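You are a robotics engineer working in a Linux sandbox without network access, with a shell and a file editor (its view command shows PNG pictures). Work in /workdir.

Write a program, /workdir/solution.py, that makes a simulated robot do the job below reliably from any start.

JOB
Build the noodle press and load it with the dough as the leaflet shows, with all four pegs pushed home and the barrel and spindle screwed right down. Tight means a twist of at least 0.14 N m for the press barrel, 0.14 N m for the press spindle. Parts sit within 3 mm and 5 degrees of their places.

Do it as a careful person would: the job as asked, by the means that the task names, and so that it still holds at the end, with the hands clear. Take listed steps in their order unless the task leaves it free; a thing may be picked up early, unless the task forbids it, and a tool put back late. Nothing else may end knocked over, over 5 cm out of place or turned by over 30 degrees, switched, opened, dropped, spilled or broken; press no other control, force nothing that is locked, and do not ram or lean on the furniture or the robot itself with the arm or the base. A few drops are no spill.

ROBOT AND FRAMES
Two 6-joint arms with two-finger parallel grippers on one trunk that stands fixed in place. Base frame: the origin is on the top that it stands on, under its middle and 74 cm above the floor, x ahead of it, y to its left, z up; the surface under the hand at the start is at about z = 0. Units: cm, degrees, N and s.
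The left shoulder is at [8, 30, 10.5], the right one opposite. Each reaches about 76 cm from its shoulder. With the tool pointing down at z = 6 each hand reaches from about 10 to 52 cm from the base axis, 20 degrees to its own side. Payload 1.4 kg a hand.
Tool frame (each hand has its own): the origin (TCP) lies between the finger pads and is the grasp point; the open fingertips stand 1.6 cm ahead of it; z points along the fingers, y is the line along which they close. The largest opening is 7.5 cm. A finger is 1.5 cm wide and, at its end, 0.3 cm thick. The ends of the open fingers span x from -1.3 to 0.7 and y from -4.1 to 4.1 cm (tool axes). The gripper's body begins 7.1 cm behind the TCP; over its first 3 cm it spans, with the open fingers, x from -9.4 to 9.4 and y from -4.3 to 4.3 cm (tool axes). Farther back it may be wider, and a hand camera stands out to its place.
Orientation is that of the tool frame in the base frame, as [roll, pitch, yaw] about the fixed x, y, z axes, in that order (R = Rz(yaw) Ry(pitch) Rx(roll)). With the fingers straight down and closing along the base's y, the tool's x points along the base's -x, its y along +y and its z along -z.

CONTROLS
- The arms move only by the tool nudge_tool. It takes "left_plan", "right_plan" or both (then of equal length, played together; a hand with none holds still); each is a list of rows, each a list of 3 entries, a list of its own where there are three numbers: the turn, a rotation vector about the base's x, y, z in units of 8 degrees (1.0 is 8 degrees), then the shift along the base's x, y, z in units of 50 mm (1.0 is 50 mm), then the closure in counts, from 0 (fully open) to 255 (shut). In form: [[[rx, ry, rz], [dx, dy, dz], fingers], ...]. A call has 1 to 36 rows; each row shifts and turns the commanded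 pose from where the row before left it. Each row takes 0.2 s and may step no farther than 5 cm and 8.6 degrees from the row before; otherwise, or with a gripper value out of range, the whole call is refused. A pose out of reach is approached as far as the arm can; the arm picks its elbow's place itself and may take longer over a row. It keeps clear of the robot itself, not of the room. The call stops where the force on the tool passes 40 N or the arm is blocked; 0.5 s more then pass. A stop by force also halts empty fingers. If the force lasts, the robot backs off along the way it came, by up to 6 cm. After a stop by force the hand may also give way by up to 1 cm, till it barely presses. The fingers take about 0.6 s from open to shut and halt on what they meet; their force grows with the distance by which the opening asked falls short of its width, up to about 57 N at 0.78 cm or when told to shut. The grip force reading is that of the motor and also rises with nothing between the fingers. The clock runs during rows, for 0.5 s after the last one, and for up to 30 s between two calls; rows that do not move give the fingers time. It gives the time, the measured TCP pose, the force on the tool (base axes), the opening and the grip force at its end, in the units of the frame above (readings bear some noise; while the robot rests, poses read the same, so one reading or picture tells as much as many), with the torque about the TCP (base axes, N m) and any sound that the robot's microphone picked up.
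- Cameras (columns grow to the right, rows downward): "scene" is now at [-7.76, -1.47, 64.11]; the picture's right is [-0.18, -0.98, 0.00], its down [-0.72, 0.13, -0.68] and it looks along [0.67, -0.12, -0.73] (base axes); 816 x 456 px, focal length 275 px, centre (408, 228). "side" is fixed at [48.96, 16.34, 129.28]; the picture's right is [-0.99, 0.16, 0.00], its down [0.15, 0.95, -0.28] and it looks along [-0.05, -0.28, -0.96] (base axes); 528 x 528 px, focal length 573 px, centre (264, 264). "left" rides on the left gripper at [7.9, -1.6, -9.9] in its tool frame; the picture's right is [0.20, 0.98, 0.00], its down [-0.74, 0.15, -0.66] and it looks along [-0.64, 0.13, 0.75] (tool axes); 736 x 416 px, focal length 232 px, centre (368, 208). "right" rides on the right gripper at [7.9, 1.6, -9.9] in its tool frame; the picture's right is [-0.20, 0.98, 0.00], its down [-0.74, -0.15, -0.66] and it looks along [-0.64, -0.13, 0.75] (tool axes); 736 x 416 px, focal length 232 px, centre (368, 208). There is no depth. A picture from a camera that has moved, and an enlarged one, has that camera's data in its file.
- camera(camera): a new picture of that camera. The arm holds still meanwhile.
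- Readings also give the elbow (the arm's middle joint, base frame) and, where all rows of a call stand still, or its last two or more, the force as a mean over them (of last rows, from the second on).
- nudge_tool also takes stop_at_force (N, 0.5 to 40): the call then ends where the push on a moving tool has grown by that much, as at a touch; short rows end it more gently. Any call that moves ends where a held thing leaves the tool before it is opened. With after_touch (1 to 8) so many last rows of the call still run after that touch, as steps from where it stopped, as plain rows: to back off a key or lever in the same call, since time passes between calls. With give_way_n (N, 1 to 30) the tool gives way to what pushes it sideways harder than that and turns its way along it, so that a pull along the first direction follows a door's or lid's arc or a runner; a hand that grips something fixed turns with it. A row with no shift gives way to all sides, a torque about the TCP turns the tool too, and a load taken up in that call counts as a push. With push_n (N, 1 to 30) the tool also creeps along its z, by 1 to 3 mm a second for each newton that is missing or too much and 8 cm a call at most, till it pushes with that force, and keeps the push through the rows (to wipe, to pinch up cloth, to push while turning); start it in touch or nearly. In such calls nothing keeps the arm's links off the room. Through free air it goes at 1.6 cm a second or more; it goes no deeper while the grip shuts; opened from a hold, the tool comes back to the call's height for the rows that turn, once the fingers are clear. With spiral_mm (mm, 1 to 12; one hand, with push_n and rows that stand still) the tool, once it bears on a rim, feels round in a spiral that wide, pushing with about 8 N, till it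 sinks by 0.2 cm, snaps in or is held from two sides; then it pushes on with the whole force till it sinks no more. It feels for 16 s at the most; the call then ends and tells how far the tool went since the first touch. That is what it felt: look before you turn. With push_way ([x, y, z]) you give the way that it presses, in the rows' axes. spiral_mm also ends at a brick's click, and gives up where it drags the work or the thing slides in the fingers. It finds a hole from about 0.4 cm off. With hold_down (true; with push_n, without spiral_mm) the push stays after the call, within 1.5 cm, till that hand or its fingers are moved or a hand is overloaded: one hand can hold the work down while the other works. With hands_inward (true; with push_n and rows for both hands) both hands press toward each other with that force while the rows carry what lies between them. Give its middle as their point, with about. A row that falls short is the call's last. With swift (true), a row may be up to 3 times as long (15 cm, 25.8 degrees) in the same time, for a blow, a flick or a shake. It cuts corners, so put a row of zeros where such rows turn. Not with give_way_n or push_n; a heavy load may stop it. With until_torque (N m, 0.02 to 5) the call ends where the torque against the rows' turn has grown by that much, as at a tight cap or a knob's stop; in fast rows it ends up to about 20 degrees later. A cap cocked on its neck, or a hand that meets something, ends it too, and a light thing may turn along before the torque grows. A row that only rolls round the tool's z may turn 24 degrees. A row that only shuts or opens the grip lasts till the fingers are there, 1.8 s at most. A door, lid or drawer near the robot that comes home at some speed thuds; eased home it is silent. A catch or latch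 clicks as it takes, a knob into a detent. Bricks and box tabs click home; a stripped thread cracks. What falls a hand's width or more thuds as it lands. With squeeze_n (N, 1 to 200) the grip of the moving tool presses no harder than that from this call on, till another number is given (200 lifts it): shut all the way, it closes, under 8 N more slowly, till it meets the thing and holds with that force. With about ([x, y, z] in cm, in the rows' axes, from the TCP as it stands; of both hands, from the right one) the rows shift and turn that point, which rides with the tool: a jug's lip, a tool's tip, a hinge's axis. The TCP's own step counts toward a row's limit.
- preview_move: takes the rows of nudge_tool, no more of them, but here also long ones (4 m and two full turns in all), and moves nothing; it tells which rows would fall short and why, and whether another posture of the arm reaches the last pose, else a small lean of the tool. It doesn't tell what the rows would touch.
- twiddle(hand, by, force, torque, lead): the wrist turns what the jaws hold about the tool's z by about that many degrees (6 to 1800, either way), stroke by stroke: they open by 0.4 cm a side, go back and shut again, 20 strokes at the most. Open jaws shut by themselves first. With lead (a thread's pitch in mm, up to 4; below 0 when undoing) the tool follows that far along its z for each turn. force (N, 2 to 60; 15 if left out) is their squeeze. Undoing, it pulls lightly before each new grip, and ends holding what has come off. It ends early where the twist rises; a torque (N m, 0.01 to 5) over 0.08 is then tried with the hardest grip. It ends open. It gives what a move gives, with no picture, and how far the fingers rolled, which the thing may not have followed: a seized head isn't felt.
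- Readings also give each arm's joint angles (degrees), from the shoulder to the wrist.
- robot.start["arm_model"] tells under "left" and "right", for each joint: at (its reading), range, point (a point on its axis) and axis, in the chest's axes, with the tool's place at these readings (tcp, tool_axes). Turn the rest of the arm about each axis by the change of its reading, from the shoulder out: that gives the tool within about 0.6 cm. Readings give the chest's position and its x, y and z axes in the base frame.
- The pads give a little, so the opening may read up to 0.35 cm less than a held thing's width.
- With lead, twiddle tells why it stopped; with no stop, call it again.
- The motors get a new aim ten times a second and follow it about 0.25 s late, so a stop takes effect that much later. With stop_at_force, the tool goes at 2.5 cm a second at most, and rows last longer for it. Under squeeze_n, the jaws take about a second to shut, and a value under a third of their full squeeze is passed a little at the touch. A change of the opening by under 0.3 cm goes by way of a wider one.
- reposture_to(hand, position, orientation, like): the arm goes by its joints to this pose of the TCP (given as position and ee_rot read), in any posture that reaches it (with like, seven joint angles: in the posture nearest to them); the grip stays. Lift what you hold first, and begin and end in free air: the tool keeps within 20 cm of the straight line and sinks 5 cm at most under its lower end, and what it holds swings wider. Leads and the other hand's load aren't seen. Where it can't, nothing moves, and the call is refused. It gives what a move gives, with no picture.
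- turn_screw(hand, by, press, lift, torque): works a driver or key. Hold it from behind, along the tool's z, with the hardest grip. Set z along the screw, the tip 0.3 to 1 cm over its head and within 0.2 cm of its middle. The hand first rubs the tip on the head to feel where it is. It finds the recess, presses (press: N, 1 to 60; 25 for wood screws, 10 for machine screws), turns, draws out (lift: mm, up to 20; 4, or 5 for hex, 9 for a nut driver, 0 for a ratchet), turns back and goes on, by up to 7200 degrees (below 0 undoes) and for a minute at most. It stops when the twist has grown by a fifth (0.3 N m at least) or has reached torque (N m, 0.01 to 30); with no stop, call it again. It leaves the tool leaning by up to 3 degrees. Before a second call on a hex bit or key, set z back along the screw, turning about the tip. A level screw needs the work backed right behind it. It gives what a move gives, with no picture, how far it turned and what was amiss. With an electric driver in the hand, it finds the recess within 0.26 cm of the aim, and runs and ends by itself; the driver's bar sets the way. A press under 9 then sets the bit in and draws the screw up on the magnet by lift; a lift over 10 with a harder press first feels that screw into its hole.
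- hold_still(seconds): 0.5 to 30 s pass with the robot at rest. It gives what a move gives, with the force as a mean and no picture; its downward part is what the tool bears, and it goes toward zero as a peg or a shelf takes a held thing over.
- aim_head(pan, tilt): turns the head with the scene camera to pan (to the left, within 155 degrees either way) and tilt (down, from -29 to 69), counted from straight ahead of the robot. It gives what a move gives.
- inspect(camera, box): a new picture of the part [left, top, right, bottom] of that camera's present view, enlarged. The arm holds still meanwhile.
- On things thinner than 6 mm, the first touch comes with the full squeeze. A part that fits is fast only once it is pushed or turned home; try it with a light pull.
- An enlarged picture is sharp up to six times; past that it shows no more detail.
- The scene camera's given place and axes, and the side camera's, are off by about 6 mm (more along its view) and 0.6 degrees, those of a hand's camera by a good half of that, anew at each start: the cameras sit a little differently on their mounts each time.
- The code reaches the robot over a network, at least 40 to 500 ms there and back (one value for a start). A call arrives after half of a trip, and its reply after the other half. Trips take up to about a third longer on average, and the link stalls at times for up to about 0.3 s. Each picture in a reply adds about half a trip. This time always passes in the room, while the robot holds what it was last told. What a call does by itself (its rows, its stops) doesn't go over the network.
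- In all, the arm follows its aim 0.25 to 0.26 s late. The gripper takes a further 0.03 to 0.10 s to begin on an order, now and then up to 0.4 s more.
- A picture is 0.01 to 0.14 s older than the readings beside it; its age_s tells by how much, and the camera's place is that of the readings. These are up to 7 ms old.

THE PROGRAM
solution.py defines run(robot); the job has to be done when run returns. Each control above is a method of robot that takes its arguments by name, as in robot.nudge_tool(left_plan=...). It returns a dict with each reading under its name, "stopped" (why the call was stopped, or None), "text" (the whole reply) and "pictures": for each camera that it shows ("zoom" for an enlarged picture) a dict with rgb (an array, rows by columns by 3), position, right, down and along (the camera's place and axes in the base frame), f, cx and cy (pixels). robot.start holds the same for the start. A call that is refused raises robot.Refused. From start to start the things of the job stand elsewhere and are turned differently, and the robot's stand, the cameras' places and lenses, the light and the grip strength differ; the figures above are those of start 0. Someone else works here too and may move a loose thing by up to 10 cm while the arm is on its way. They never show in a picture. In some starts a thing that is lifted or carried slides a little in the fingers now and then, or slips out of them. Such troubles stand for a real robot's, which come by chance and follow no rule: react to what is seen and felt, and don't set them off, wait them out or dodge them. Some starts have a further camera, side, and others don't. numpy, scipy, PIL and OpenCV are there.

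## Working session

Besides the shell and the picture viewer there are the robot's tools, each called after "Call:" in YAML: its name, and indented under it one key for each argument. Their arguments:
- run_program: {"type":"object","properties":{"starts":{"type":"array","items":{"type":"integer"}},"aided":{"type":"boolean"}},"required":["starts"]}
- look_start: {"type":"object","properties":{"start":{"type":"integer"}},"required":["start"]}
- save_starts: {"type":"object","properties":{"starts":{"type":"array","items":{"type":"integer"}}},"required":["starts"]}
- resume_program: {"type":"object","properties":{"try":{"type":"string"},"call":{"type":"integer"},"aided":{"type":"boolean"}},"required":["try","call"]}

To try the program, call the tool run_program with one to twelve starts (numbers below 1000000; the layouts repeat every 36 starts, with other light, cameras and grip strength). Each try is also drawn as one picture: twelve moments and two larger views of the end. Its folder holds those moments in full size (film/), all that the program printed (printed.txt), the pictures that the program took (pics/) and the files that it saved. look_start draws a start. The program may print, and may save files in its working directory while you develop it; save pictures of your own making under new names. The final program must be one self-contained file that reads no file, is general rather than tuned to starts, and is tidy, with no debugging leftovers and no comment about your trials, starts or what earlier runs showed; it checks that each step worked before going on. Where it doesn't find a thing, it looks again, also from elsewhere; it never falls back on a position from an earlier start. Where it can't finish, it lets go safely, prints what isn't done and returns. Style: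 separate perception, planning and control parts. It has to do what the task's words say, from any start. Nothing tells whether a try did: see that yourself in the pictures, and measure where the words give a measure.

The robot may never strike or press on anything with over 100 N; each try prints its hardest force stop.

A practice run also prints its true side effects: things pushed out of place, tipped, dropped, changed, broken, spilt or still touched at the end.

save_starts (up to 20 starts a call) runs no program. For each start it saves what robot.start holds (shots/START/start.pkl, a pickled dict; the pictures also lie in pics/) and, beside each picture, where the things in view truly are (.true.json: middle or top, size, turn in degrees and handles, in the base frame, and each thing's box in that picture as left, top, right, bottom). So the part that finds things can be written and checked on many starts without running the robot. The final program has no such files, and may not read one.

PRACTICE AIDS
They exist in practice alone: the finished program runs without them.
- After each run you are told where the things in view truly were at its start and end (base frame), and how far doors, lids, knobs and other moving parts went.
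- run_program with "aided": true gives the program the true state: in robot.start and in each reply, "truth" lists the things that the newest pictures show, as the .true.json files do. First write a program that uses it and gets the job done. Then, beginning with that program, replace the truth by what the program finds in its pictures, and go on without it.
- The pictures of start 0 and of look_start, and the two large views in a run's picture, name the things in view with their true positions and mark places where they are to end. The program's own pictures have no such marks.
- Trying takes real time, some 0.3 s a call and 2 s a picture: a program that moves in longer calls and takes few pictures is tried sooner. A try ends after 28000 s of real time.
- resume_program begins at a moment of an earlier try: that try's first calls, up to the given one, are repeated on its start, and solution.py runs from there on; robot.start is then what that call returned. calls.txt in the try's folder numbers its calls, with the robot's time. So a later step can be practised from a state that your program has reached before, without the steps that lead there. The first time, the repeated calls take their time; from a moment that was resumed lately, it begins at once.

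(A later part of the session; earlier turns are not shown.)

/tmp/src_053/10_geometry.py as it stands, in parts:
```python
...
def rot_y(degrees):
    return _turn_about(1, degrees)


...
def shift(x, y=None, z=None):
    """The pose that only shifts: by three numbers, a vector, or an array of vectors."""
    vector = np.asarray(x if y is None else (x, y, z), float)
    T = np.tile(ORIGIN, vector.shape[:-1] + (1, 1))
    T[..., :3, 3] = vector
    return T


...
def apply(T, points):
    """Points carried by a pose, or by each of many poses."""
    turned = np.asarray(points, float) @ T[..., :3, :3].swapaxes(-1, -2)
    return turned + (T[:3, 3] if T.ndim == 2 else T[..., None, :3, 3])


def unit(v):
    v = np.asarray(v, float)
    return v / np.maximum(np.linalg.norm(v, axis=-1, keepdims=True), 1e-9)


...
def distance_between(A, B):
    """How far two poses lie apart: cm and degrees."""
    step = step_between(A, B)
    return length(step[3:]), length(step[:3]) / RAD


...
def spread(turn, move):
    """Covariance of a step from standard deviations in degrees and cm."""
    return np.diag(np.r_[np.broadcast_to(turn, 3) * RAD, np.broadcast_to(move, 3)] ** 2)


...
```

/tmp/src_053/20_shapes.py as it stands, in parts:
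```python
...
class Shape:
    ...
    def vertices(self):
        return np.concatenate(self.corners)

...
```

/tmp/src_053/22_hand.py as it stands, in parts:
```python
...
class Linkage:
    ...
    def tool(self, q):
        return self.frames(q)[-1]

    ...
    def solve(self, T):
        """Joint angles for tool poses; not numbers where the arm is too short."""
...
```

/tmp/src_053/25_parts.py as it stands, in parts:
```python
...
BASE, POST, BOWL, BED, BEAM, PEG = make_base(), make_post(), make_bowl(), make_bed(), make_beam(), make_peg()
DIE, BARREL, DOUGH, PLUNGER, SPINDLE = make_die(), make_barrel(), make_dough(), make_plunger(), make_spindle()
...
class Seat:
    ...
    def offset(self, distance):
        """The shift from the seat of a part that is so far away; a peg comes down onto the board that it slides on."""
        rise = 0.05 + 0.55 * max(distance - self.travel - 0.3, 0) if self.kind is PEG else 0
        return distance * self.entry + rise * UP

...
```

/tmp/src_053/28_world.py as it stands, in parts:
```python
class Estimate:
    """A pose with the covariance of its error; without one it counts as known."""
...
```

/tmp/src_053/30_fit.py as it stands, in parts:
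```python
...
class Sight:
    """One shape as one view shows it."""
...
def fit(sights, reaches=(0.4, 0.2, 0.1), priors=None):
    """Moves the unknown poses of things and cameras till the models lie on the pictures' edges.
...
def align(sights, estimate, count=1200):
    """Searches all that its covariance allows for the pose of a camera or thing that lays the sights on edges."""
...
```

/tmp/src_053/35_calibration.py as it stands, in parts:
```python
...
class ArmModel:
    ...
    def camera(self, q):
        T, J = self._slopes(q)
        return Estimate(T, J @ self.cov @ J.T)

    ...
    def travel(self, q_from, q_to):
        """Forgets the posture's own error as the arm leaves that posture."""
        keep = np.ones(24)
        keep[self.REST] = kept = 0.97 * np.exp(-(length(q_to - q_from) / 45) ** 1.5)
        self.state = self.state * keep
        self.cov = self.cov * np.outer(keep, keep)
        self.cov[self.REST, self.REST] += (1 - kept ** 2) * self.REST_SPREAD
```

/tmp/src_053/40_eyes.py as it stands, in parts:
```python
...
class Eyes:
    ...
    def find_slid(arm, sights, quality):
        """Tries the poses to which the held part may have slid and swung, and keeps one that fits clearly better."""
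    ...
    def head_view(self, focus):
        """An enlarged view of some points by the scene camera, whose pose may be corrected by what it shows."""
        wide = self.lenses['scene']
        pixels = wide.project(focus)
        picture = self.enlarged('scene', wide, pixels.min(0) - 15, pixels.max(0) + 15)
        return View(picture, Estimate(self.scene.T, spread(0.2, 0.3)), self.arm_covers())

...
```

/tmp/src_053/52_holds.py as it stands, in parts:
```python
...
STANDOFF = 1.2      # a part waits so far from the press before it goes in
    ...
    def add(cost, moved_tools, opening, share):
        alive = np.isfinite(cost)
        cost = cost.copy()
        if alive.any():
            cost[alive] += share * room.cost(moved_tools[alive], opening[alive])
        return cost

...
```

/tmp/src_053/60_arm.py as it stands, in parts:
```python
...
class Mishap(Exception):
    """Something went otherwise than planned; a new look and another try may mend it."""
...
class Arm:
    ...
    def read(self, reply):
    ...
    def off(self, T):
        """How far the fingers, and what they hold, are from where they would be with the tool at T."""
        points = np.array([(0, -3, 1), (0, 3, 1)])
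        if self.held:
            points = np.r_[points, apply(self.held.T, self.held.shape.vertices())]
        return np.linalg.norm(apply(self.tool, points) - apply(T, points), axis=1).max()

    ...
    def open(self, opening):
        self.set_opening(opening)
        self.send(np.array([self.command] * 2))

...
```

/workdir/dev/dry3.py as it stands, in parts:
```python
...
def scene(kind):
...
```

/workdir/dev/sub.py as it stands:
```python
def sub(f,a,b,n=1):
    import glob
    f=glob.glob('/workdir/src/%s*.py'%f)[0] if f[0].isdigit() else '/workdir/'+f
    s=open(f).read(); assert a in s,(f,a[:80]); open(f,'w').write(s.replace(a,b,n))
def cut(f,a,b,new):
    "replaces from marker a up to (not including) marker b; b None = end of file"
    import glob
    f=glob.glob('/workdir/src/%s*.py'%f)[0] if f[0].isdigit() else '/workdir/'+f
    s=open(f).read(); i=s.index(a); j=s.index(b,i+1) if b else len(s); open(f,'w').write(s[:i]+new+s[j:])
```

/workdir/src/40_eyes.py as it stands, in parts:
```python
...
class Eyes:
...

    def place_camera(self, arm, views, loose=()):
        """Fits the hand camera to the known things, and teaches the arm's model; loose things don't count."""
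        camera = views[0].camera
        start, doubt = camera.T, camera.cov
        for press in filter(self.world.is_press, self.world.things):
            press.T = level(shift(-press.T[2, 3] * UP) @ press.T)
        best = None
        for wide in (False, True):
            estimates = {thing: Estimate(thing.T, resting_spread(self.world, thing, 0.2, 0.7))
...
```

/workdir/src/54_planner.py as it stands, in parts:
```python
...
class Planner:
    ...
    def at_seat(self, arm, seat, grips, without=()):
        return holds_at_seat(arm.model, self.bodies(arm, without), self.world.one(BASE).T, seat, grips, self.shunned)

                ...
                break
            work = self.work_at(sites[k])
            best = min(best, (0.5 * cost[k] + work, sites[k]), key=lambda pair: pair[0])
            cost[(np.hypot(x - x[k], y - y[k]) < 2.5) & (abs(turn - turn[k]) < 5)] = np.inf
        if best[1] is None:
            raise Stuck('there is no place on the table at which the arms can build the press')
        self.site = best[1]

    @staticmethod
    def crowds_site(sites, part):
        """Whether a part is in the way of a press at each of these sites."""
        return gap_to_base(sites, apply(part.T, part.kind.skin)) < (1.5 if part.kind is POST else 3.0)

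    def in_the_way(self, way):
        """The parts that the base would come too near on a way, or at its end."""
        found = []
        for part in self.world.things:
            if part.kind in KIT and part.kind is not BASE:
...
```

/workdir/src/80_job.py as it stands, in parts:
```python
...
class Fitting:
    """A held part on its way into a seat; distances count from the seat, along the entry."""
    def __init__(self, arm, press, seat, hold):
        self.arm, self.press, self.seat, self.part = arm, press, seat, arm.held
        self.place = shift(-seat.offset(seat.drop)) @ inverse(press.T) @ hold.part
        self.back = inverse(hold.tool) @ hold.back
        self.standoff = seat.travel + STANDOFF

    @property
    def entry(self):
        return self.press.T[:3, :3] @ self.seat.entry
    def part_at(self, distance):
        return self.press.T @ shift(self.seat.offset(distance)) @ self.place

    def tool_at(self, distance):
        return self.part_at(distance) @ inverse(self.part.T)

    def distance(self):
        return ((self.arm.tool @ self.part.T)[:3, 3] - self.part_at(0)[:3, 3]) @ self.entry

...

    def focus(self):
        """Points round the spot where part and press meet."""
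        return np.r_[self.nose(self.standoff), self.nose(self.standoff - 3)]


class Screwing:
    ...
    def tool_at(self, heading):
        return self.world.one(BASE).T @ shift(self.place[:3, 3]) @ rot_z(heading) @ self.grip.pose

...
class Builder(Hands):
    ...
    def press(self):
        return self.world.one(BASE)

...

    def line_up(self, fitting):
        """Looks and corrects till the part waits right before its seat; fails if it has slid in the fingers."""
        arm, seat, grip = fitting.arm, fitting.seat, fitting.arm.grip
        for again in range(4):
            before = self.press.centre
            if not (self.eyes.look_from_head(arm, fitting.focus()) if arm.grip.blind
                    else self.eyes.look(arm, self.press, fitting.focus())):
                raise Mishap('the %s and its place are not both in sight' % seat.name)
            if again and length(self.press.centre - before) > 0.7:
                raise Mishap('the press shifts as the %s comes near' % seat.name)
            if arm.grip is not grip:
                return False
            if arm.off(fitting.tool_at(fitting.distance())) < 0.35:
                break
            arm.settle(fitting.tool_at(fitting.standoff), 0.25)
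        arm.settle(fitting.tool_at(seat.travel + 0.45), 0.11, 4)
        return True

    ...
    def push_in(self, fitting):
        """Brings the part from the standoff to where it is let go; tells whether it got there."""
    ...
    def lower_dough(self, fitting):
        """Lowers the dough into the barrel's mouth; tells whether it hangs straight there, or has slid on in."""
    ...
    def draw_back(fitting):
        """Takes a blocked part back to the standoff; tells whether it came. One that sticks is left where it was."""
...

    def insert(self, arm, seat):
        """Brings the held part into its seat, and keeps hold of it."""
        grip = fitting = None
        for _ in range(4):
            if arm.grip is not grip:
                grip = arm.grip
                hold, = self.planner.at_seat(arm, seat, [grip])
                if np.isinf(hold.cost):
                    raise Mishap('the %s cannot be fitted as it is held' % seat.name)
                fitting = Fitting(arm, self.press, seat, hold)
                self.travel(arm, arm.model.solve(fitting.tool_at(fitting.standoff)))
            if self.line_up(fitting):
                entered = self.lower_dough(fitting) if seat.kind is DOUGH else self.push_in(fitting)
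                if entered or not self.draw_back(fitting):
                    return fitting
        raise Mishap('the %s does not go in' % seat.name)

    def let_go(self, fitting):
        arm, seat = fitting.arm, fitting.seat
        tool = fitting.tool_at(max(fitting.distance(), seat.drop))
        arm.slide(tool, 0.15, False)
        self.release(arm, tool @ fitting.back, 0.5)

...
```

```bash
cd /workdir; cat src/25_parts.py; cat dev/harness.py
```

```text
# ======================================================================
# Models: the parts of the press, where they go, and what else is on the table
# ======================================================================

# With a blind grip the hand camera can't see the part go into its seat.
Grip = namedtuple('Grip', 'pose width cost blind', defaults=[False])


def hand_at(point, heading, tilt, pad=(0.1, 0.9)):
    """The tool, leaning toward heading by tilt and closing level, with this spot (x, z) of its pads at point."""
    return shift(point) @ rot_z(heading) @ rot_y(180 - tilt) @ shift(-pad[0], 0, -pad[1])


def lowest_tip(T):
    return apply(T, [(x, 0, z) for x, z, _ in (FINGER_FRONT[0], FINGER_BACK[0])])[:, 2].min()


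def tips_at(x, floor, heading, tilt):
    """Like hand_at, above the point (x, 0), with the fingertips reaching down to floor."""
    T = hand_at((x, 0, 0), heading, tilt)
    return shift(0, 0, floor - lowest_tip(T)) @ T


def hand_over(point, floor, heading, tilt, pad):
    """Like hand_at, but no deeper than a floor lets the fingertips come."""
    T = hand_at(point, heading, tilt, pad)
    return shift(0, 0, max(floor + 0.22 - lowest_tip(T), 0)) @ T


LEANS = (-28, -18, 0, 20, 36, 46)      # how far the tool can lean when its fingertips are at the table

# A spot at which a part that has fallen over can be taken, and the axis along which the fingers shut there;
# a round spot has none.
Handle = namedtuple('Handle', 'point axis width')


class Kind:
    """A sort of thing. period is its symmetry about z in degrees, 0 if it is round.

    It is gripped with the force squeeze, under which a soft thing gets narrower by up to give.
    The spare grips only serve to move it from an awkward place; falls are the turns in which it may come to lie."""

    def __init__(self, name, shape, colour, period, grips=(), spare=(), falls=(), handles=(),
                 weight=0.0, squeeze=200.0, give=0.0):
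        self.name, self.shape, self.colour, self.period = name, shape, colour, period
        self.weight, self.squeeze, self.give = weight, squeeze, give
        self.grips, self.spare, self.handles = list(grips), list(spare), handles
        self.turns = rot_z(np.arange(0, 360, period or 15))
        self.rests = [ORIGIN] + [self.laid(turn) for turn in falls]
        corners = shape.vertices()
        self.skin = shape.skin(max(0.9, np.ptp(corners, axis=0).max() / 14))
        self.core = shape.core(30)
        self.bulk = length(np.ptp(corners, axis=0))
        foot = np.ptp(corners[corners[:, 2] < 0.1, :2], axis=0).min() / 2
        self.steady = 0.85 * np.arctan2(foot, self.core[:, 2].mean()) / RAD      # from this tilt it rights itself

    def laid(self, turn):
        """The thing turned so, with its lowest point on a surface and its middle over the origin."""
        middle = apply(turn, self.shape.middle())
        return shift(-middle[0], -middle[1], -apply(turn, self.shape.vertices())[:, 2].min()) @ turn

    def rescue_grips(self, T):
        """Grips from above on the thing as it lies at T."""
        corners, skin, grips = apply(T, self.shape.vertices()), apply(T, self.skin)[None], []
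        floor = corners[:, 2].min()
        for handle in self.handles:
            across = unit(np.cross(T[:3, 2], UP) + 1e-6 * T[:3, 1]) if handle.axis is None else T[:3, :3] @ handle.axis
            point, slope = apply(T, handle.point), abs(across[2])
            deep, shallow = [(0.5, (-0.2, 0.2))], [(0.9, (0.1, 0.9))]
            pads = deep * int(point[2] - floor > 1.3 and slope < 0.55) + shallow * int(slope * handle.width < 0.7)
            width = min(handle.width, np.ptp(corners[:, :2] @ unit(across[:2])))
            hand = pads and hand_shape(width + 0.5 + 5 * slope * (self.bulk > 12))
            for (cost, pad), side, lean in itertools.product(pads, (-90, 90), LEANS):
                tool = hand_over(point, floor, azimuth(across) + side, lean, pad)
                if Obstacles([(hand, tool)]).gap(skin)[0] > 0:
                    grips.append(Grip(inverse(T) @ tool, width, cost))
        return grips

    def falls_to(self, T):
        """The tilt at which the thing comes to rest when it is let go at T, and how far it tips on the way."""
        rests = self.rests[:1] if tilt_of(T) < self.steady else self.rests[1:] or [rot_y(180)]
        cosine, tilt = max((np.max((rest @ self.turns)[:, 2, :3] @ T[2, :3]), tilt_of(rest)) for rest in rests)
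        return tilt, np.arccos(min(cosine, 1)) / RAD

    def hanging(self, grip):
        """Cost and pose of the ways to let the thing go from a grip just over a surface, the best first."""
        poses = [(0.0, ORIGIN)] + [(abs(swing) / 40, self.laid(rot_y(180 - lean) @ rot_x(swing) @ inverse(grip.pose)))
                                   for lean in LEANS + (-58, -48, -38, 10, 54, 62) for swing in (0, -38, 38)]
        options = []
        for cost, T in poses:
            spare = spare_height(T @ grip.pose, grip.width + 1.8)
            drop = 0.2 - spare if spare < 0 else 0
            if drop < 1.4:
                cost += np.dot(self.falls_to(T), (1 / 8, 1 / 15)) + 2 * drop
                options.append((cost, shift(drop * UP) @ T if drop else T))
        return sorted(options, key=lambda option: option[0])

    def righting_grips(self, T):
        """The rescue grips in which the thing can be laid down more nearly upright than it is at T."""
        return [grip for grip in self.rescue_grips(T)
                if any(self.falls_to(rest)[0] < self.falls_to(T)[0] - 30 for _, rest in self.hanging(grip)[:1])]


X, Y, Z = np.eye(3)
POST_X = 8.0
BASE_TOP, TENON = 2.7, 2.0
BED_Z, BEAM_Z, POST_TOP = 8.8, 21.4, 26.0
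BED_TOP, BEAM_TOP = BED_Z + 1.7, BEAM_Z + 2.0
COLLAR_TOP = BED_Z + 2.57
DIE_Z = COLLAR_TOP - 0.54
DOUGH_Z = DIE_Z + 1.5
PLUNGER_Z = DOUGH_Z + 2.8
BARREL_TOP = BED_TOP + 6.2


def board(half_width, height, slot):
    shape = Shape(0.5).loft([(0, 11.5, half_width), (height, 11.5, half_width)])
    for side in (-1, 1):
        shape.loop(rectangle(0.86, slot, height, side * POST_X), 1.6)
    shape.spacing = 0.3
    return shape


def make_base():
    shape = board(5.5, BASE_TOP, 1.56).lathe([(3.5, BASE_TOP, 0.2), (3.5, 3.2, 0.25)])
    grips = [Grip(tips_at(0, BASE_TOP + 0.05, heading, tilt), 7.0, (tilt / 25) ** 2)
             for heading in range(0, 360, 15) for tilt in (0, 10, 20, 30, 40)]
    return Kind('base', shape, 'red wood', 180, grips, weight=6.7)


def make_post():
    shape = Shape(0.4).loft([(0, 0.5, 1.2), (0.4, 0.8, 1.5), (TENON, 0.8, 1.5), (TENON, 0.8, 2.79), (8.1, 0.8, 2.79),
                             (8.1, 0.8, 1.8), (20.2, 0.8, 1.8), (20.7, 0.8, 1.5), (20.7, 0.8, 1.2), (24.8, 0.8, 1.2),
                             (25.3, 0.5, 0.9)])
    for x, z in itertools.product((-0.8, 0.8), (9.86, 22.68)):
        shape.loop([(x, -0.54, z), (x, 0.54, z), (x, 0.54, z + 1.1), (x, -0.54, z + 1.1)], 1.6)
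    grips = [Grip(hand_at((0, y, z), 90, tilt, (0, 0.2)), 1.6, abs(tilt - 62) / 30)
             for y, z, tilt in ((-1.8, 7.0, 60), (-1.8, 6.3, 60), (-1.7, 6.8, 65), (-1.5, 6.6, 70))]
    spare = [Grip(hand_at((0, 0, z), 90, tilt, (0, -0.3)), 1.6, 1.0)
             for z, tilt in ((16, 50), (12.5, 62), (12.5, 75), (12.5, 90), (16, 90))]
    spare += [Grip(hand_at((0, 0, 12.5), 0, tilt, (0.2, 1.1)), 3.6, 1.5 + abs(tilt - 75) / 60)
              for tilt in (55, 70, 90, 110)]
    handles = [Handle((0, 0, z), Y, 3.6) for z in (11, 16)] + [Handle((0, 0, z), X, 1.6) for z in (6.5, 11, 16)]
    return Kind('post', shape, 'pale wood', 180, grips, spare, [rot_y(90), rot_x(95)], handles, weight=1.0)


def make_bowl():
    shape = Shape(0.35).lathe([(2.95, 0, 1), (4.73, 2.24, 0.15), (5.0, 4.4, 1.6)])
    wall = shift(4.8, 0, 3.6) @ rot_y(7) @ shift(0, 0, -3.6)
    grips = [Grip(wall @ tips_at(0, 2.8, heading, tilt), 0.45, abs(tilt) / 40)
             for heading in (-90, 90) for tilt in (0, 15, 30, 42)]
    return Kind('bowl', shape, 'steel', 0, grips, weight=0.8, squeeze=30)


def make_bed():
    shape = board(2.8, 1.7, 1.88).lathe([(1.95, 1.7, 0.8), (1.95, 2.57, 1.5)])
    shape.ring(1.6, 2.57, 1.5)
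    grips = [Grip(tips_at(0, 1.78, heading, tilt), 3.9, abs(heading - 90) / 90)
             for heading in range(0, 180, 15) for tilt in (0, 20, 35, 41, 47)]
    return Kind('bed', shape, 'red wood', 180, grips, weight=2.2)


def make_beam():
    shape = board(2.1, 2.0, 1.27)
    shape.ring(1.4, 2.0, 1.5)
    shape.ring(0.75, 2.0, 1.5)
    grips = [Grip(tips_at(x, 0.35, 0, tilt), 4.2, abs(x) / 3, True)
             for x in (0, -2.5) for tilt in (-15, 0, 20, 35, 41, 46)]
    grips += [Grip(tips_at(0, 0.7, 0, 50), 4.2, 0.5, True)]
    return Kind('beam', shape, 'red wood', 180, grips, [], [rot_x(90)], [Handle((0, 0, 1), Z, 2.0)], weight=1.9)


def make_peg():
    shape = Shape(0.2).loft([(0.03, 0.77, 0.77), (1.77, 0.77, 0.77)], shift(-1.6, 0, 0), 0.25)
    shape.loft([(-0.83, 0.46, 0.47), (1.7, 0.46, 0.47), (2.4, 0.26, 0.26)], shift(0, 0, 0.46) @ rot_y(90), 0.25)
    grips = [Grip(tips_at(-1.7, 0.3, 0, tilt), 1.55, 0) for tilt in (-15, 0, 20, 35, 43, 47)]
    grips += [Grip(tips_at(-1.6, 0.3, 180, tilt), 1.55, 0.3) for tilt in (-15, 0, 20, 35)]
    grips += [Grip(tips_at(-1.6, 1.02, heading, tilt), 1.55, 0.6) for heading in (-90, 90) for tilt in (32, 40, 47)]
    spare = [Grip(tips_at(-1.6, 0.3, heading, -28), 1.55, 0.2) for heading in (0, 180)]
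    spare += [Grip(tips_at(-1.6, 1.02, heading, tilt), 1.55, 0.6) for heading in (-90, 90) for tilt in (-20, 0, 16)]
    spare += [Grip(tips_at(x, 0.2, heading, tilt), 0.93, 0.7)
              for x in (0.4, 1.3) for heading in (0, 180) for tilt in (-20, 0, 20)]
    falls = [rot_y(nose) @ rot_x(roll) for roll, nose in ((90, 4), (-90, 4), (180, 0), (180, 18), (0, -90))]
    handles = [Handle((0, 0, 0.55), X, 4.77), Handle((0.6, 0, 0.46), Y, 0.93), Handle((-1.6, 0, 0.9), Y, 1.55),
               Handle((-1.6, 0, 0.9), Z, 1.75)]
    return Kind('peg', shape, 'dark wood', 360, grips, spare, falls, handles, weight=0.1)


# The open hand round a peg's head and its post, above the shaft; the hand shuts to push the peg home.
PINCHES = [Grip(tips_at(-1.4, 1.25, heading, tilt), 5.7, abs(tilt - 75) / 40)
           for heading in (-90, 90) for tilt in (45, 55, 65, 75, 86)]


def make_die():
    shape = Shape(0.2).lathe([(1.38, 0, 0.4), (1.57, 0.2, 0.4), (1.57, 0.54, 0), (1.95, 0.54, 1), (1.95, 1.35, 0.4),
                              (1.8, 1.5, 0.6)])
    grips = [Grip(tips_at(0, 0.75, 0, tilt), 3.9, abs(tilt - 15) / 40) for tilt in (0, 15, 30, 42)]
    return Kind('die', shape, 'brass', 0, grips, [], [rot_y(180)], [Handle((0, 0, 0.9), None, 3.9)], weight=1.0, squeeze=30)


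def make_barrel():
    shape = Shape(0.25).lathe([(2.4, 0, 1), (2.4, 6.2, 1)])
    shape.ring(2.15, 6.2, 1.5)
    grips = [Grip(tips_at(0, 3.4, 0, tilt), 4.8, abs(tilt - 35) / 40) for tilt in (0, 20, 35, 45, 55)]
    return Kind('barrel', shape, 'brass', 0, grips, [], [rot_y(90)],
                [Handle((0, 0, 3.6), None, 4.8), Handle((0, 0, 3.1), Z, 6.2)], weight=2.4, squeeze=30)


def make_dough():
    shape = Shape(0.2).lathe([(1.42, 0, 0.3), (1.75, 0.3, 0.6), (1.8, 1.4, 0), (1.75, 2.5, 1), (1.42, 2.8, 1)])
    grips = [Grip(tips_at(0, 1.3, 0, tilt), 3.6, abs(tilt - 25) / 40) for tilt in (0, 20, 32, 45)]
    return Kind('dough', shape, 'white', 0, grips, [], [rot_y(90)],
                [Handle((0, 0, 1.6), None, 3.6), Handle((0, 0, 1.4), Z, 2.8)], weight=0.3, squeeze=1, give=0.65)


def make_plunger():
    shape = Shape(0.2).lathe([(1.72, 0, 0.3), (1.9, 0.18, 0.6), (1.9, 1.4, 1), (1.0, 1.4, 0.4), (1.0, 4.6, 0.4),
                              (0.8, 4.8, 0.4)])
    grips = [Grip(tips_at(0, 2.6, 0, tilt), 2.0, abs(tilt - 25) / 40) for tilt in (0, 20, 32, 45, 55)]
    return Kind('plunger', shape, 'pale wood', 0, grips, [], [rot_y(105)],
                [Handle((0, 0, 3.3), None, 2.0), Handle((0, 0, 0.9), None, 3.8)], weight=0.2, squeeze=25)


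SPINDLE_BAR = Shape(0.12).lathe([(0.4, 1.45, 0.4), (0.4, 3.0, 1)], shift(0, 0, 6.6) @ rot_y(90))
SPINDLE_BAR = SPINDLE_BAR.joined(SPINDLE_BAR, rot_z(180))


def make_spindle():
    shape = Shape(0.25).lathe([(0.65, 0, 1), (0.65, 5.5, 0), (1.5, 5.5, 1), (1.5, 7.5, 0.5), (1.3, 7.7, 0.6)])
    shape = shape.joined(SPINDLE_BAR, ORIGIN)
    grips = [Grip(tips_at(0, 5.6, heading, tilt), 3.0, abs(heading) / 40)
             for heading in (-20, 0, 20) for tilt in (0, 20, 38, 46, 54)]
    grips += [Grip(hand_at((0, 0, 6.6), 90, tilt, (-0.1, 0.6)), 6.0, 2) for tilt in (40, 48, 56, 64, 72)]
    handles = [Handle((0, 0, 6.6), X, 6.0)] + [Handle((0, 0, z), None, 1.3) for z in (2.5, 4.0)]
    falls = [rot_x(tilt) @ rot_z(roll) for tilt, roll in ((81, -25), (81, 0), (81, 25), (90, -22), (90, 22))]
    return Kind('spindle', shape, 'brass', 180, grips, [], falls, handles, weight=2.0)


TRAY_FLOOR, TRAY_RIM = 0.5, 1.3
RACK = shift([(-4.5, 11, 0.6), (4.5, 11, 0.6)])      # where the posts stand in the frame tray's block
SOCKET = np.array([7.5, 11, TRAY_FLOOR])             # where the spindle may stand in the other tray's block


def make_tray(name):
    """A tray with its block; the leaflet stands behind the one for the fittings."""
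    shape = Shape(1.0)
    for side in (-1, 1):
        shape.block((12.3 * side, -16.7, 0), (12.72 * side, 16.7, TRAY_RIM - 0.1))
        shape.block((-12.7, 16.3 * side, 0), (12.7, 16.72 * side, TRAY_RIM - 0.1))
        for x, y, z in ((12.88, 16.87, TRAY_RIM), (12.75, 16.78, 0.05)):
            shape.line((x * side, -15, z), (x * side, 15, z), 1.5)
            shape.line((-11, y * side, z), (11, y * side, z), 1.5)
    shape.spacing = 0.6
    if name == 'frame tray':
        shape.loft([(TRAY_FLOOR, 8, 3), (2.6, 8, 3)], shift(0, 11, 0), 0.5)
    else:
        shape.loft([(TRAY_FLOOR, 2.2, 2.2), (3.1, 2.2, 2.2)], shift(*SOCKET[:2], 0), 0.5)
    kind = Kind(name, shape, 'tray wood', 360)
    kind.core = np.array([(x, y, TRAY_FLOOR) for x in np.linspace(-11, 11, 6) for y in np.linspace(-15, 15, 7)])
    return kind


BASE, POST, BOWL, BED, BEAM, PEG = make_base(), make_post(), make_bowl(), make_bed(), make_beam(), make_peg()
DIE, BARREL, DOUGH, PLUNGER, SPINDLE = make_die(), make_barrel(), make_dough(), make_plunger(), make_spindle()
FRAME_TRAY, FITTINGS_TRAY = make_tray('frame tray'), make_tray('fittings tray')
KIT = {BASE: 1, BED: 1, BEAM: 1, POST: 2, BOWL: 1, BARREL: 1, DIE: 1, SPINDLE: 1, DOUGH: 1, PLUNGER: 1, PEG: 4}


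TURNING_GRIPS = {BARREL: [Grip(tips_at(0, 3.6, 0, tilt), 4.8, tilt / 100) for tilt in (10, 20, 30, 40, 50)],
                 SPINDLE: [Grip(hand_at((0, 0, 6.6), 0, tilt, (-0.35, 0.25)), 6.0, tilt / 100)
                           for tilt in (42, 48, 55, 62)]}
PITCH = 0.25


class Seat:
    """A part's place in the base's frame.

    The part comes from the direction entry, meets the press when it is travel cm away,
    and stays in the hand till it is drop cm away; it may stop short of that by slack."""

    def __init__(self, name, kind, pose, entry, travel, drop, slack):
        self.name, self.kind, self.pose = name, kind, pose
        self.entry, self.travel, self.drop, self.slack = entry, travel, drop, slack

    def offset(self, distance):
        """The shift from the seat of a part that is so far away; a peg comes down onto the board that it slides on."""
        rise = 0.05 + 0.55 * max(distance - self.travel - 0.3, 0) if self.kind is PEG else 0
        return distance * self.entry + rise * UP

    def distance(self, T):
        return (T[:3, 3] - self.pose[:3, 3]) @ self.entry

    def holds(self, T):
        """Whether a part at T sits as it should when it is let go."""
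        aside = length(T[:3, 3] - self.pose[:3, 3] - self.distance(T) * self.entry)
        if self.kind is PEG:
            return self.distance(T) < 2.95 and aside < 0.55 and distance_between(T, self.pose)[1] < 14
        if self.kind in TURNING_GRIPS:
            return self.distance(T) < self.drop + 0.4 and aside < 0.6 and tilt_of(T) < 6
        return self.distance(T) < 0.25 and aside < 0.45 and tilt_of(T) < 4.5


def seat_from_above(name, kind, x, z, meets, drop=0.0, slack=0.35):
    return Seat(name, kind, shift(x, 0, z), UP, meets - z, drop, slack)


def peg_seat(name, side, z, drop):
    pose = shift(side * POST_X, 0, z) @ rot_z(90 + 90 * side)
    return Seat(name, PEG, pose, np.array([side, 0.0, 0.0]), 3.2, drop, 2.45 - drop)


LEAFLET_ORDER = [
    seat_from_above('first post', POST, -POST_X, BASE_TOP - TENON, BASE_TOP),
    seat_from_above('second post', POST, POST_X, BASE_TOP - TENON, BASE_TOP),
    seat_from_above('bowl', BOWL, 0, BASE_TOP, BASE_TOP + 0.5),
    seat_from_above('bed', BED, 0, BED_Z, POST_TOP),
    peg_seat('first lower peg', -1, BED_TOP, 1.8),
    peg_seat('second lower peg', 1, BED_TOP, 1.8),
    seat_from_above('die', DIE, 0, DIE_Z, COLLAR_TOP, slack=0.46),
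    seat_from_above('barrel', BARREL, 0, BED_TOP, DOUGH_Z, 0.55),
    seat_from_above('dough', DOUGH, 0, DOUGH_Z, BARREL_TOP, BARREL_TOP - DOUGH_Z - 0.95),
    seat_from_above('plunger', PLUNGER, 0, PLUNGER_Z, BARREL_TOP),
    seat_from_above('beam', BEAM, 0, BEAM_Z, POST_TOP),
    peg_seat('first upper peg', -1, BEAM_TOP, 1.6),
    peg_seat('second upper peg', 1, BEAM_TOP, 1.6),
    seat_from_above('spindle', SPINDLE, 0, PLUNGER_Z + 5.2, BEAM_TOP, 0.9)]


# ---- dev harness ----
import pickle as _pk, time as _tm, os as _os, traceback as _tb, builtins as _bi
np.set_printoptions(precision=2,suppress=True,linewidth=220)
cv2.setNumThreads(1)
_LOG=open('log.txt','w'); _T0=_tm.time(); _ST=dict(calls=0,time=0,last=None,pic=0)
def log(*a): _LOG.write('#%d t%.0f '%(_ST['calls'],_ST['time'])+' '.join(('%.2f'%x if isinstance(x,(float,np.floating)) else str(x)) for x in a)+'\n'); _LOG.flush()
def ps(T): return '(%.2f %.2f %.2f y%.1f t%.1f)'%(*T[:3,3],yaw_of(T),tilt_of(T))
def dv(A,B): s=step_between(A,B); return '[%.2f %.2f %.2f | %.1f %.1f %.1f]'%(*s[3:],*(s[:3]/RAD))
class Rob:
    def __init__(s,r): s.r=r; s.start=r.start; s.Refused=r.Refused; _ST['last']=r.start; _ST['time']=r.start['time']
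    def __getattr__(s,n):
        def f(**k):
            out=getattr(s.r,n)(**k); _ST['calls']+=1
            if 'time' in out: _ST['time']=out['time']
            if 'left_position' in out: _ST['last']=out
            if out.get('truth'): _ST['truth']=out['truth']
            if out.get('stopped'): log('STOPPED',out['stopped'])
            snd=[l for l in out.get('text','').split('\n') if 'sound' in l.lower() or 'hear' in l.lower()]
            snd+=[l for l in out.get('text','').split('\n') if l and not l.startswith(('left_','right_','time','chest','head','left joints allow','right joints allow','{'))]
            snd=[l for l in snd if not (out.get('stopped') and l.startswith(out['stopped'][:20]))]
            if snd and n=='nudge_tool': log('TEXT',snd)
            return out
        return f
def wrapm(cls,name,after=None,before=None):
    f=getattr(cls,name)
    def g(self,*a,**k):
        if before: before(self,*a,**k)
        t=_tm.process_time(); r=f(self,*a,**k)
        if after: after(self,r,_tm.process_time()-t,*a,**k)
        return r
    setattr(cls,name,g)
def _fl(self,r,dt,postures,pace=1.0,free=True,**k):
    L=_ST['last']; log('   mv',self.side[0],'free' if free else 'CONT',ps(self.tool),'miss',dv(self.model.tool(self.aim),self.tool),'F',L[self.side+'_wrist_force'],'M',L[self.side+'_wrist_torque'],'op %.2f'%self.opening,k or '')
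wrapm(Arm,'follow',_fl)
wrapm(Arm,'shut',lambda s,r,dt,*a: log('   shut',s.side,a,s.opening,_ST['last'][s.side+'_finger_force']))
_FITS=[]; _fit0=fit
def fit(sights,*a,**k):
    r=_fit0(sights,*a,**k); _FITS.extend(s for s in sights if s.view.size[0]<1000); del _FITS[:-120]; return r
def overlay(name,views):
    ims=[]
    for v in views:
        im=v.rgb.copy(); last={}
        for s in _FITS:
            if s.view.rgb is v.rgb and hasattr(s,'points'): last[(id(s.shape),)+tuple(np.round(s.pose.T[:2,3]/3))]=s
        for s in last.values():
            if len(s.points):
                for p,w in zip(s.view.project(apply(s.pose.T,s.points)),s.support): cv2.circle(im,(int(p[0]*16),int(p[1]*16)),8,(0,255,0) if w>.5 else (255,0,255),-1,cv2.LINE_AA,4)
        ims.append(im)
    cv2.imwrite(name+'.jpg',np.concatenate(ims,1)[...,::-1],[cv2.IMWRITE_JPEG_QUALITY,92])
def _lb(self,arm,thing=None,*a,**k): _ST['b']=(arm.tool,thing.T if thing else None,arm.held.T if arm.held else None); _ST['q']=[]
def _la(self,r,dt,arm,thing=None,*a,**k):
    b=_ST['b']; n='k%04d'%_ST['calls']
    log('  LOOK',n,arm.side,r,'q',' '.join(_ST['q']),'tool',dv(b[0],arm.tool),(thing.kind.name+dv(b[1],thing.T)) if thing else '',('held '+dv(b[2],arm.held.T)) if arm.held and b[2] is not None else '','cpu %.1f'%dt)
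    overlay(n,self.views)
wrapm(Eyes,'look',_la,_lb)
wrapm(Eyes,'look_from_head',lambda s,r,dt,arm,f:(_ST['q'].append('HEAD %s'%[round(x.quality(),2) for x in _FITS[-2:]]),_la(s,r,dt,arm)),lambda s,arm,f:_lb(s,arm))
for _n in ('measure_held','place_camera','measure'):
    wrapm(Eyes,_n,(lambda n: lambda s,r,dt,*a,**k: _ST.setdefault('q',[]).append('%s=%.2f'%(n[-4:],r[0] if isinstance(r,tuple) else r)))(_n))
wrapm(Eyes,'identify',lambda s,r,dt,t,v,q: log('  IDENTIFY',t.kind.name,q,'->',r,ps(t.T),'cpu %.1f'%dt))
wrapm(Eyes,'calibrate_fingers',lambda s,r,dt,arm: log('  fingers',arm.side,r,dv(ArmModel(arm.side).mount,arm.model.mount)))
wrapm(Finder,'find',lambda s,r,dt,*a,**k: log('  FOUND',[(t.kind.name,ps(t.T)) for t in r] if len(r)<6 else len(r),'cpu %.1f'%dt))
def _mv(s,m,dt,*a): m.arm and log(' PLAN',m.arm.side,m.part.kind.name,ps(m.part.T),'cost %.1f'%m.cost,'grip',([g.pose is m.take.grip.pose for g in m.part.kind.grips+m.part.kind.spare]+[True]).index(True),'w%.1f'%m.take.grip.width,'tool tilt %.0f head %.0f'%(180-tilt_of(m.take.tool),azimuth(-m.take.tool[:3,0]+m.take.tool[:3,2])),'put',ps(m.put) if m.put is not None else None,'cpu %.1f'%dt)
wrapm(Planner,'next_move',_mv); wrapm(Planner,'move_off_site',_mv)
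wrapm(Planner,'choose_site',lambda s,r,dt: log(' SITE',ps(s.site),'cpu %.1f'%dt))
wrapm(Room,'route',lambda s,r,dt,*a,**k: log('   route',len(r),'cpu %.1f'%dt) if len(r)>2 else None)
_KINDS={k.name:k for k in list(KIT)+[FRAME_TRAY,FITTINGS_TRAY]}
def dump(job,name):
    th=lambda t:(t.kind.name,t.T)
    d=dict(things=[th(t) for t in job.world.things],site=job.planner.site,scene=job.eyes.scene.T if job.eyes.scene else None,calls=_ST['calls'],seated=[(s.name,T) for s,T in job.world.seated.items()],left=len(job.steps_left),
      arms=[dict({k:v for k,v in vars(a).items() if isinstance(v,(np.ndarray,int,float,bool))},model={k:v for k,v in vars(a.model).items() if k!='linkage'},held=th(a.held) if a.held else None,grip=tuple(a.grip) if a.grip else None) for a in job.arms])
    _pk.dump({n:(v.rgb.shape,v.f,v.centre) for n,v in job.eyes.lenses.items()},open('lenses.pkl','wb'))
    _pk.dump(d,open('st_%s.pkl'%name,'wb')); log('STATE',name,'real %.0f'%(_tm.time()-_T0),'rss',__import__('resource').getrusage(0).ru_maxrss//1024)
def load(job,path):
    d=_pk.load(open(path,'rb')); mk=lambda t:Thing(_KINDS[t[0]],t[1])
    job.world.things[:]=[mk(t) for t in d['things']]; job.planner.site=d['site']; job.eyes.scene=Estimate(d['scene']); _ST['calls']=d['calls']
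    job.steps_left=LEAFLET_ORDER[14-d.get('left',14-len(d['seated'])):]
    for n,T in d['seated']: job.world.set_seat([s for s in LEAFLET_ORDER if s.name==n][0],T)
    S0=_pk.load(open(_os.path.dirname(path)+'/lenses.pkl','rb')) if _os.path.exists(_os.path.dirname(path)+'/lenses.pkl') else {}
    for n,(sh,f,c) in S0.items(): job.eyes.lenses[n]=View(dict(rgb=np.zeros(sh,np.uint8),f=f,cx=c[0]+.5,cy=c[1]+.5),job.eyes.scene)
    for a,x in zip(job.arms,d['arms']):
        vars(a.model).update(x.pop('model')); h=x.pop('held'); g=x.pop('grip'); vars(a).update(x); a.held=mk(h) if h else None; a.grip=Grip(*g) if g else None; pass
def resume(job):
    "finds the saved state whose arm postures are those of robot.start"
    import glob
    if job.robot.start['time']<1: return None
    start=_os.getcwd().split('_start')[-1].split('_')[0]; best=[]
    for f in glob.glob('/workdir/runs/*_start%s*/st_*.pkl'%start):
        d=_pk.load(open(f,'rb')); best.append((round(sum(np.abs(a.q-x['q']).max() for a,x in zip(job.arms,d['arms'])),1),f))
    e,f=min(best)
    if _os.path.exists('/workdir/dev/force.txt'):
        f=open('/workdir/dev/force.txt').read().strip(); keep=[(a.q,a.aim,a.command,a.opening) for a in job.arms]; load(job,f)
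        for a,k in zip(job.arms,keep): a.q,a.aim,a.command,a.opening=k
        log('RESUMED',f,'forced'); return f.split('st_')[-1][:-4]
    load(job,f); log('RESUMED',f,e); return f.split('st_')[-1][:-4]
Job.report=staticmethod(lambda e: log('MISHAP',type(e).__name__,e,' < '.join(f.name for f in _tb.extract_tb(e.__traceback__)[::-1] if f.name!='g')))
wrapm(Finder,'review',lambda s,r,dt: log('  REVIEW missing',[k.name for k in s.world.missing()],'cpu %.1f'%dt) or cv2.imwrite('v%04d.jpg'%_ST['calls'],s.view.rgb[...,::-1]))
wrapm(Arm,'shake_loose',lambda s,r,dt: log('   mv shake',dv(s.model.tool(s.aim),s.tool),'off %.2f'%s.off(s.model.tool(s.aim))))
def _se(s,r,dt,arm,seat,place,*a): n='k%04d'%_ST['calls']; log('  CHECK',n,seat.name,'q',' '.join(_ST.get('q',[])[-3:]),*((dv(place,r),ps(r),seat.holds(r)) if r is not None else ('NONE',))); overlay(n,s.views)
wrapm(Eyes,'look_at_seat',_se)
wrapm(Eyes,'dough_in_barrel',lambda s,r,dt: (log('  CHECK k%04d dough'%_ST['calls'],r),overlay('k%04d'%_ST['calls'],s.views)))
wrapm(Eyes,'hand_views',lambda s,r,dt,*a: setattr(s,'views',r))
wrapm(Eyes,'head_view',lambda s,r,dt,*a: setattr(s,'views',[r]))
wrapm(Builder,'stroke',lambda s,r,dt,sc,sq: log('STROKE',sc.seat.name,'sq',sq,'h',sc.height(),'head',sc.heading()-sc.last,'twist',r,ps(s.press.T)))
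wrapm(Builder,'push_in',lambda s,r,dt,f: log(' PUSHED',f.seat.name,r,'dist',f.distance()))
wrapm(Builder,'lower_dough',lambda s,r,dt,f: log(' PUSHED',f.seat.name,r,'dist',f.distance()))
wrapm(Builder,'wiggle',lambda s,r,dt,f,d: log(' WIGGLE',f.seat.name,d,'dist',f.distance()))
wrapm(Planner,'move_along',lambda s,m,dt,way: log(' PLAN base',m.arm.side,'cost',m.cost,len(m.put),'of',len(way),'tilt %.0f'%(180-tilt_of(m.take.tool)),ps(way[0]),ps(way[-1]),'cpu %.1f'%dt))
wrapm(Finder,'looks_like',lambda s,r,dt,t,si: _ST.setdefault('q',[]).append('col=%.2f'%r) if si.shape is None else None)
```

```bash
cd /workdir; cp -r src /tmp/src_054pre; cat > /tmp/e1.py <<'EOF'
exec(open('/workdir/dev/sub.py').read())
cut('40','    @staticmethod\n    def find_slid','    def place_camera','''    def find_slid(self, arm, sights, quality):
        """Tries the poses to which the held part may have slid and swung, and keeps one that fits clearly better."""
        held, down = arm.held, -arm.tool[2, :3] * (1, 0, 1)
        qualities, poses = [quality], [held.T]
        for slide, swing in [(0, 0), *itertools.product((0.5, 1.0, 1.5, 2.0), (-7, 0, 7))]:
            held.T = shift(slide * down) @ rot_y(swing) @ arm.taken
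            held.cov = spread((0.8, 2 if slide else 0.4, 0.8), (0.3, 0.06, 0.3))
            qualities.append(fit(sights, (0.35, 0.18, 0.09))[-1] - (0.07 if slide else 0.01))
            poses.append(held.T)
        best = np.argmax(qualities)
        if held.kind.bulk > 12 and distance_between(arm.taken, poses[best])[1] > 2:
            best = np.argmax(np.add(qualities, self.rate_from_head(arm, poses)))
        held.T, held.cov = poses[best], None
        return qualities[best]

    def rate_from_head(self, arm, poses):
        """How well the scene camera, which sees a long part from end to end, bears out these poses in the hand."""
        shape, others = arm.held.shape, [(thing.shape, thing) for thing in self.world.things]
        view = self.head_view(apply(arm.tool @ arm.taken, shape.vertices()))
        view.camera.cov = None
        sights = [Sight(view, shape, Estimate(arm.tool @ T, spread(0.4, 0.35)), others) for T in poses]
        for sight in sights:
            align([sight], sight.pose, 400)
        return [fit([sight])[0] for sight in sights]

''')
sub('80','''        self.standoff = seat.travel + STANDOFF

''','''        self.standoff = seat.travel + STANDOFF
        self.aside = np.zeros(3)

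''')
sub('80','''        return self.press.T @ shift(self.seat.offset(distance)) @ self.place
''','''        return shift(self.aside) @ self.press.T @ shift(self.seat.offset(distance)) @ self.place
''')
sub('80','''    def focus(self):
''','''    def aim_beyond(self, eye, amount):
        """Aims so much farther from a camera than the seat seems to be; its distance is what a picture shows least."""
        sight = unit((self.part_at(0)[:3, 3] - eye) * (1, 1, 0))
        self.aside = amount * (sight - (sight @ self.entry) * self.entry)

    def focus(self):
''')
cut('80','    def insert(self','    def let_go','''    def insert(self, arm, seat):
        """Brings the held part into its seat, and keeps hold of it. A blocked part is aimed a little farther or nearer."""
        grip = fitting = None
        aims = [0.1 * (seat.kind in (POST, BEAM, DIE, SPINDLE)), 0.35, -0.2, 0.6, -0.45]
        for _ in range(6):
            if arm.grip is not grip:
                grip = arm.grip
                hold, = self.planner.at_seat(arm, seat, [grip])
                if np.isinf(hold.cost):
                    raise Mishap('the %s cannot be fitted as it is held' % seat.name)
                fitting = Fitting(arm, self.press, seat, hold)
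                self.travel(arm, arm.model.solve(fitting.tool_at(fitting.standoff)))
            if self.line_up(fitting, aims[0]):
                entered = self.lower_dough(fitting) if seat.kind is DOUGH else self.push_in(fitting)
                if entered or not self.draw_back(fitting):
                    return fitting
                aims = np.roll(aims, -1)
        raise Mishap('the %s does not go in' % seat.name)

''')
sub('80','def line_up(self, fitting):','def line_up(self, fitting, beyond):')
sub('80','''            if arm.off(fitting.tool_at(fitting.distance())) < 0.35:
                break
''','''            fitting.aim_beyond((self.eyes.scene.T if grip.blind else arm.tool @ arm.model.mount)[:3, 3], beyond)
            if arm.off(fitting.tool_at(fitting.distance())) < 0.35:
                break
''')
EOF
python /tmp/e1.py; grep -n "def at_seat" -A32 src/54_planner.py; grep -n "def solve" -B2 -A22 src/35_calibration.py; grep -n "def margin" -A6 src/22_hand.py src/*.py | head -20
```

```text
58:    def at_seat(self, arm, seat, grips, without=()):
59-        return holds_at_seat(arm.model, self.bodies(arm, without), self.world.one(BASE).T, seat, grips, self.shunned)
60-
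61-    def choose_site(self):
62-        """A place for the base between the trays, at which the arms can do every step."""
63-        base, trays = self.world.one(BASE), self.world.trays()
64-        sites = np.array([shift(x, y, 0) @ rot_z(90 + 0.7 * azimuth((x - 6, y)) + turn)
65-                          for x in np.arange(29, 42, 1.5) for y in np.arange(-16, 24, 1.0)
66-                          for turn in (-30, -20, -10, 0, 10, 20, 30)])
67-        skins = apply(sites, BASE.skin)
68-        x, y = sites[:, 0, 3], sites[:, 1, 3]
69-        turn = np.arctan2(sites[:, 1, 0], sites[:, 0, 0]) / RAD - 90 - 0.7 * np.arctan2(y, x - 6) / RAD
70-        gap = Obstacles([(tray.shape, tray.T) for tray in trays]).gap(skins)
71-        cost = ((x - 34) / 3.5) ** 2 + (y / 9) ** 2 + (turn / 12) ** 2 + 0.5 * (3 - gap) ** 2
72-        cost[(gap < 0.8) | (self.world.floor_at(skins).max(1) > 0)] = np.inf
73-        for part in self.world.things:
74-            if part.kind in KIT and part is not base:
75-                cost += 1.5 * self.crowds_site(sites, part)
76-        best = np.inf, None
77-        for _ in range(14):
78-            k = cost.argmin()
79-            if np.isinf(cost[k]) or cost[k] > best[0] - 6:
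80-                break
81-            work = self.work_at(sites[k])
82-            best = min(best, (0.5 * cost[k] + work, sites[k]), key=lambda pair: pair[0])
83-            cost[(np.hypot(x - x[k], y - y[k]) < 2.5) & (abs(turn - turn[k]) < 5)] = np.inf
84-        if best[1] is None:
85-            raise Stuck('there is no place on the table at which the arms can build the press')
86-        self.site = best[1]
87-
88-    @staticmethod
89-    def crowds_site(sites, part):
90-        """Whether a part is in the way of a press at each of these sites."""
40-        return self.frames(q)[6]
41-
42:    def solve(self, T):
43-        """The readings at which the tool is truly at these poses."""
44-        q = bent = self.linkage.solve(inverse(self._footing(self.state)) @ moved(T, -self.state[self.REST]))
45-        for _ in range(3):
46-            q = bent - self._bend(q, self.state)
47-        return q
48-
49-    def _slopes(self, q):
50-        """The camera's pose, and how it changes with each number of the state."""
51-        poses = np.array([self.frames(q, self.state + d)[6] for d in np.r_[np.zeros((1, 24)), 1e-4 * np.eye(24)]])
52-        poses = poses @ self.mount
53-        return poses[0], step_between(poses[0], poses[1:]).T / 1e-4
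54-
55-    def camera(self, q):
56-        T, J = self._slopes(q)
57-        return Estimate(T, J @ self.cov @ J.T)
58-
59-    def learn(self, q, camera):
60-        """Takes over what a fit has found out about the camera's pose."""
61-        T, J = self._slopes(q)
62-        before = J @ self.cov @ J.T
63-        gain = self.cov @ J.T @ np.linalg.inv(before)
64-        self.state = self.state + gain @ step_between(T, camera.T)
src/22_hand.py:120:    def margin(self, q):
src/22_hand.py-121-        """Degrees left to the nearest limit or singular posture."""
src/22_hand.py-122-        lean = np.cumsum(q[..., 1:4], -1) * RAD
src/22_hand.py-123-        out = (2 + self.UPPER_ARM * np.sin(lean[..., 0]) + self.WRIST * np.sin(lean[..., 2])
src/22_hand.py-124-               + length(self.FOREARM) * np.sin(lean[..., 1] - self.CROOK * RAD))
src/22_hand.py-125-        free = np.minimum(q - self.LOW, self.HIGH - q).min(-1)
src/22_hand.py-126-        free = np.min([free, q[..., 2] - self.CROOK - 10, 2 * (out - 9), 84 - abs(q[..., 4] - 90)], 0)
--
src/22_hand.py:120:    def margin(self, q):
src/22_hand.py-121-        """Degrees left to the nearest limit or singular posture."""
src/22_hand.py-122-        lean = np.cumsum(q[..., 1:4], -1) * RAD
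src/22_hand.py-123-        out = (2 + self.UPPER_ARM * np.sin(lean[..., 0]) + self.WRIST * np.sin(lean[..., 2])
src/22_hand.py-124-               + length(self.FOREARM) * np.sin(lean[..., 1] - self.CROOK * RAD))
src/22_hand.py-125-        free = np.minimum(q - self.LOW, self.HIGH - q).min(-1)
src/22_hand.py-126-        free = np.min([free, q[..., 2] - self.CROOK - 10, 2 * (out - 9), 84 - abs(q[..., 4] - 90)], 0)
```

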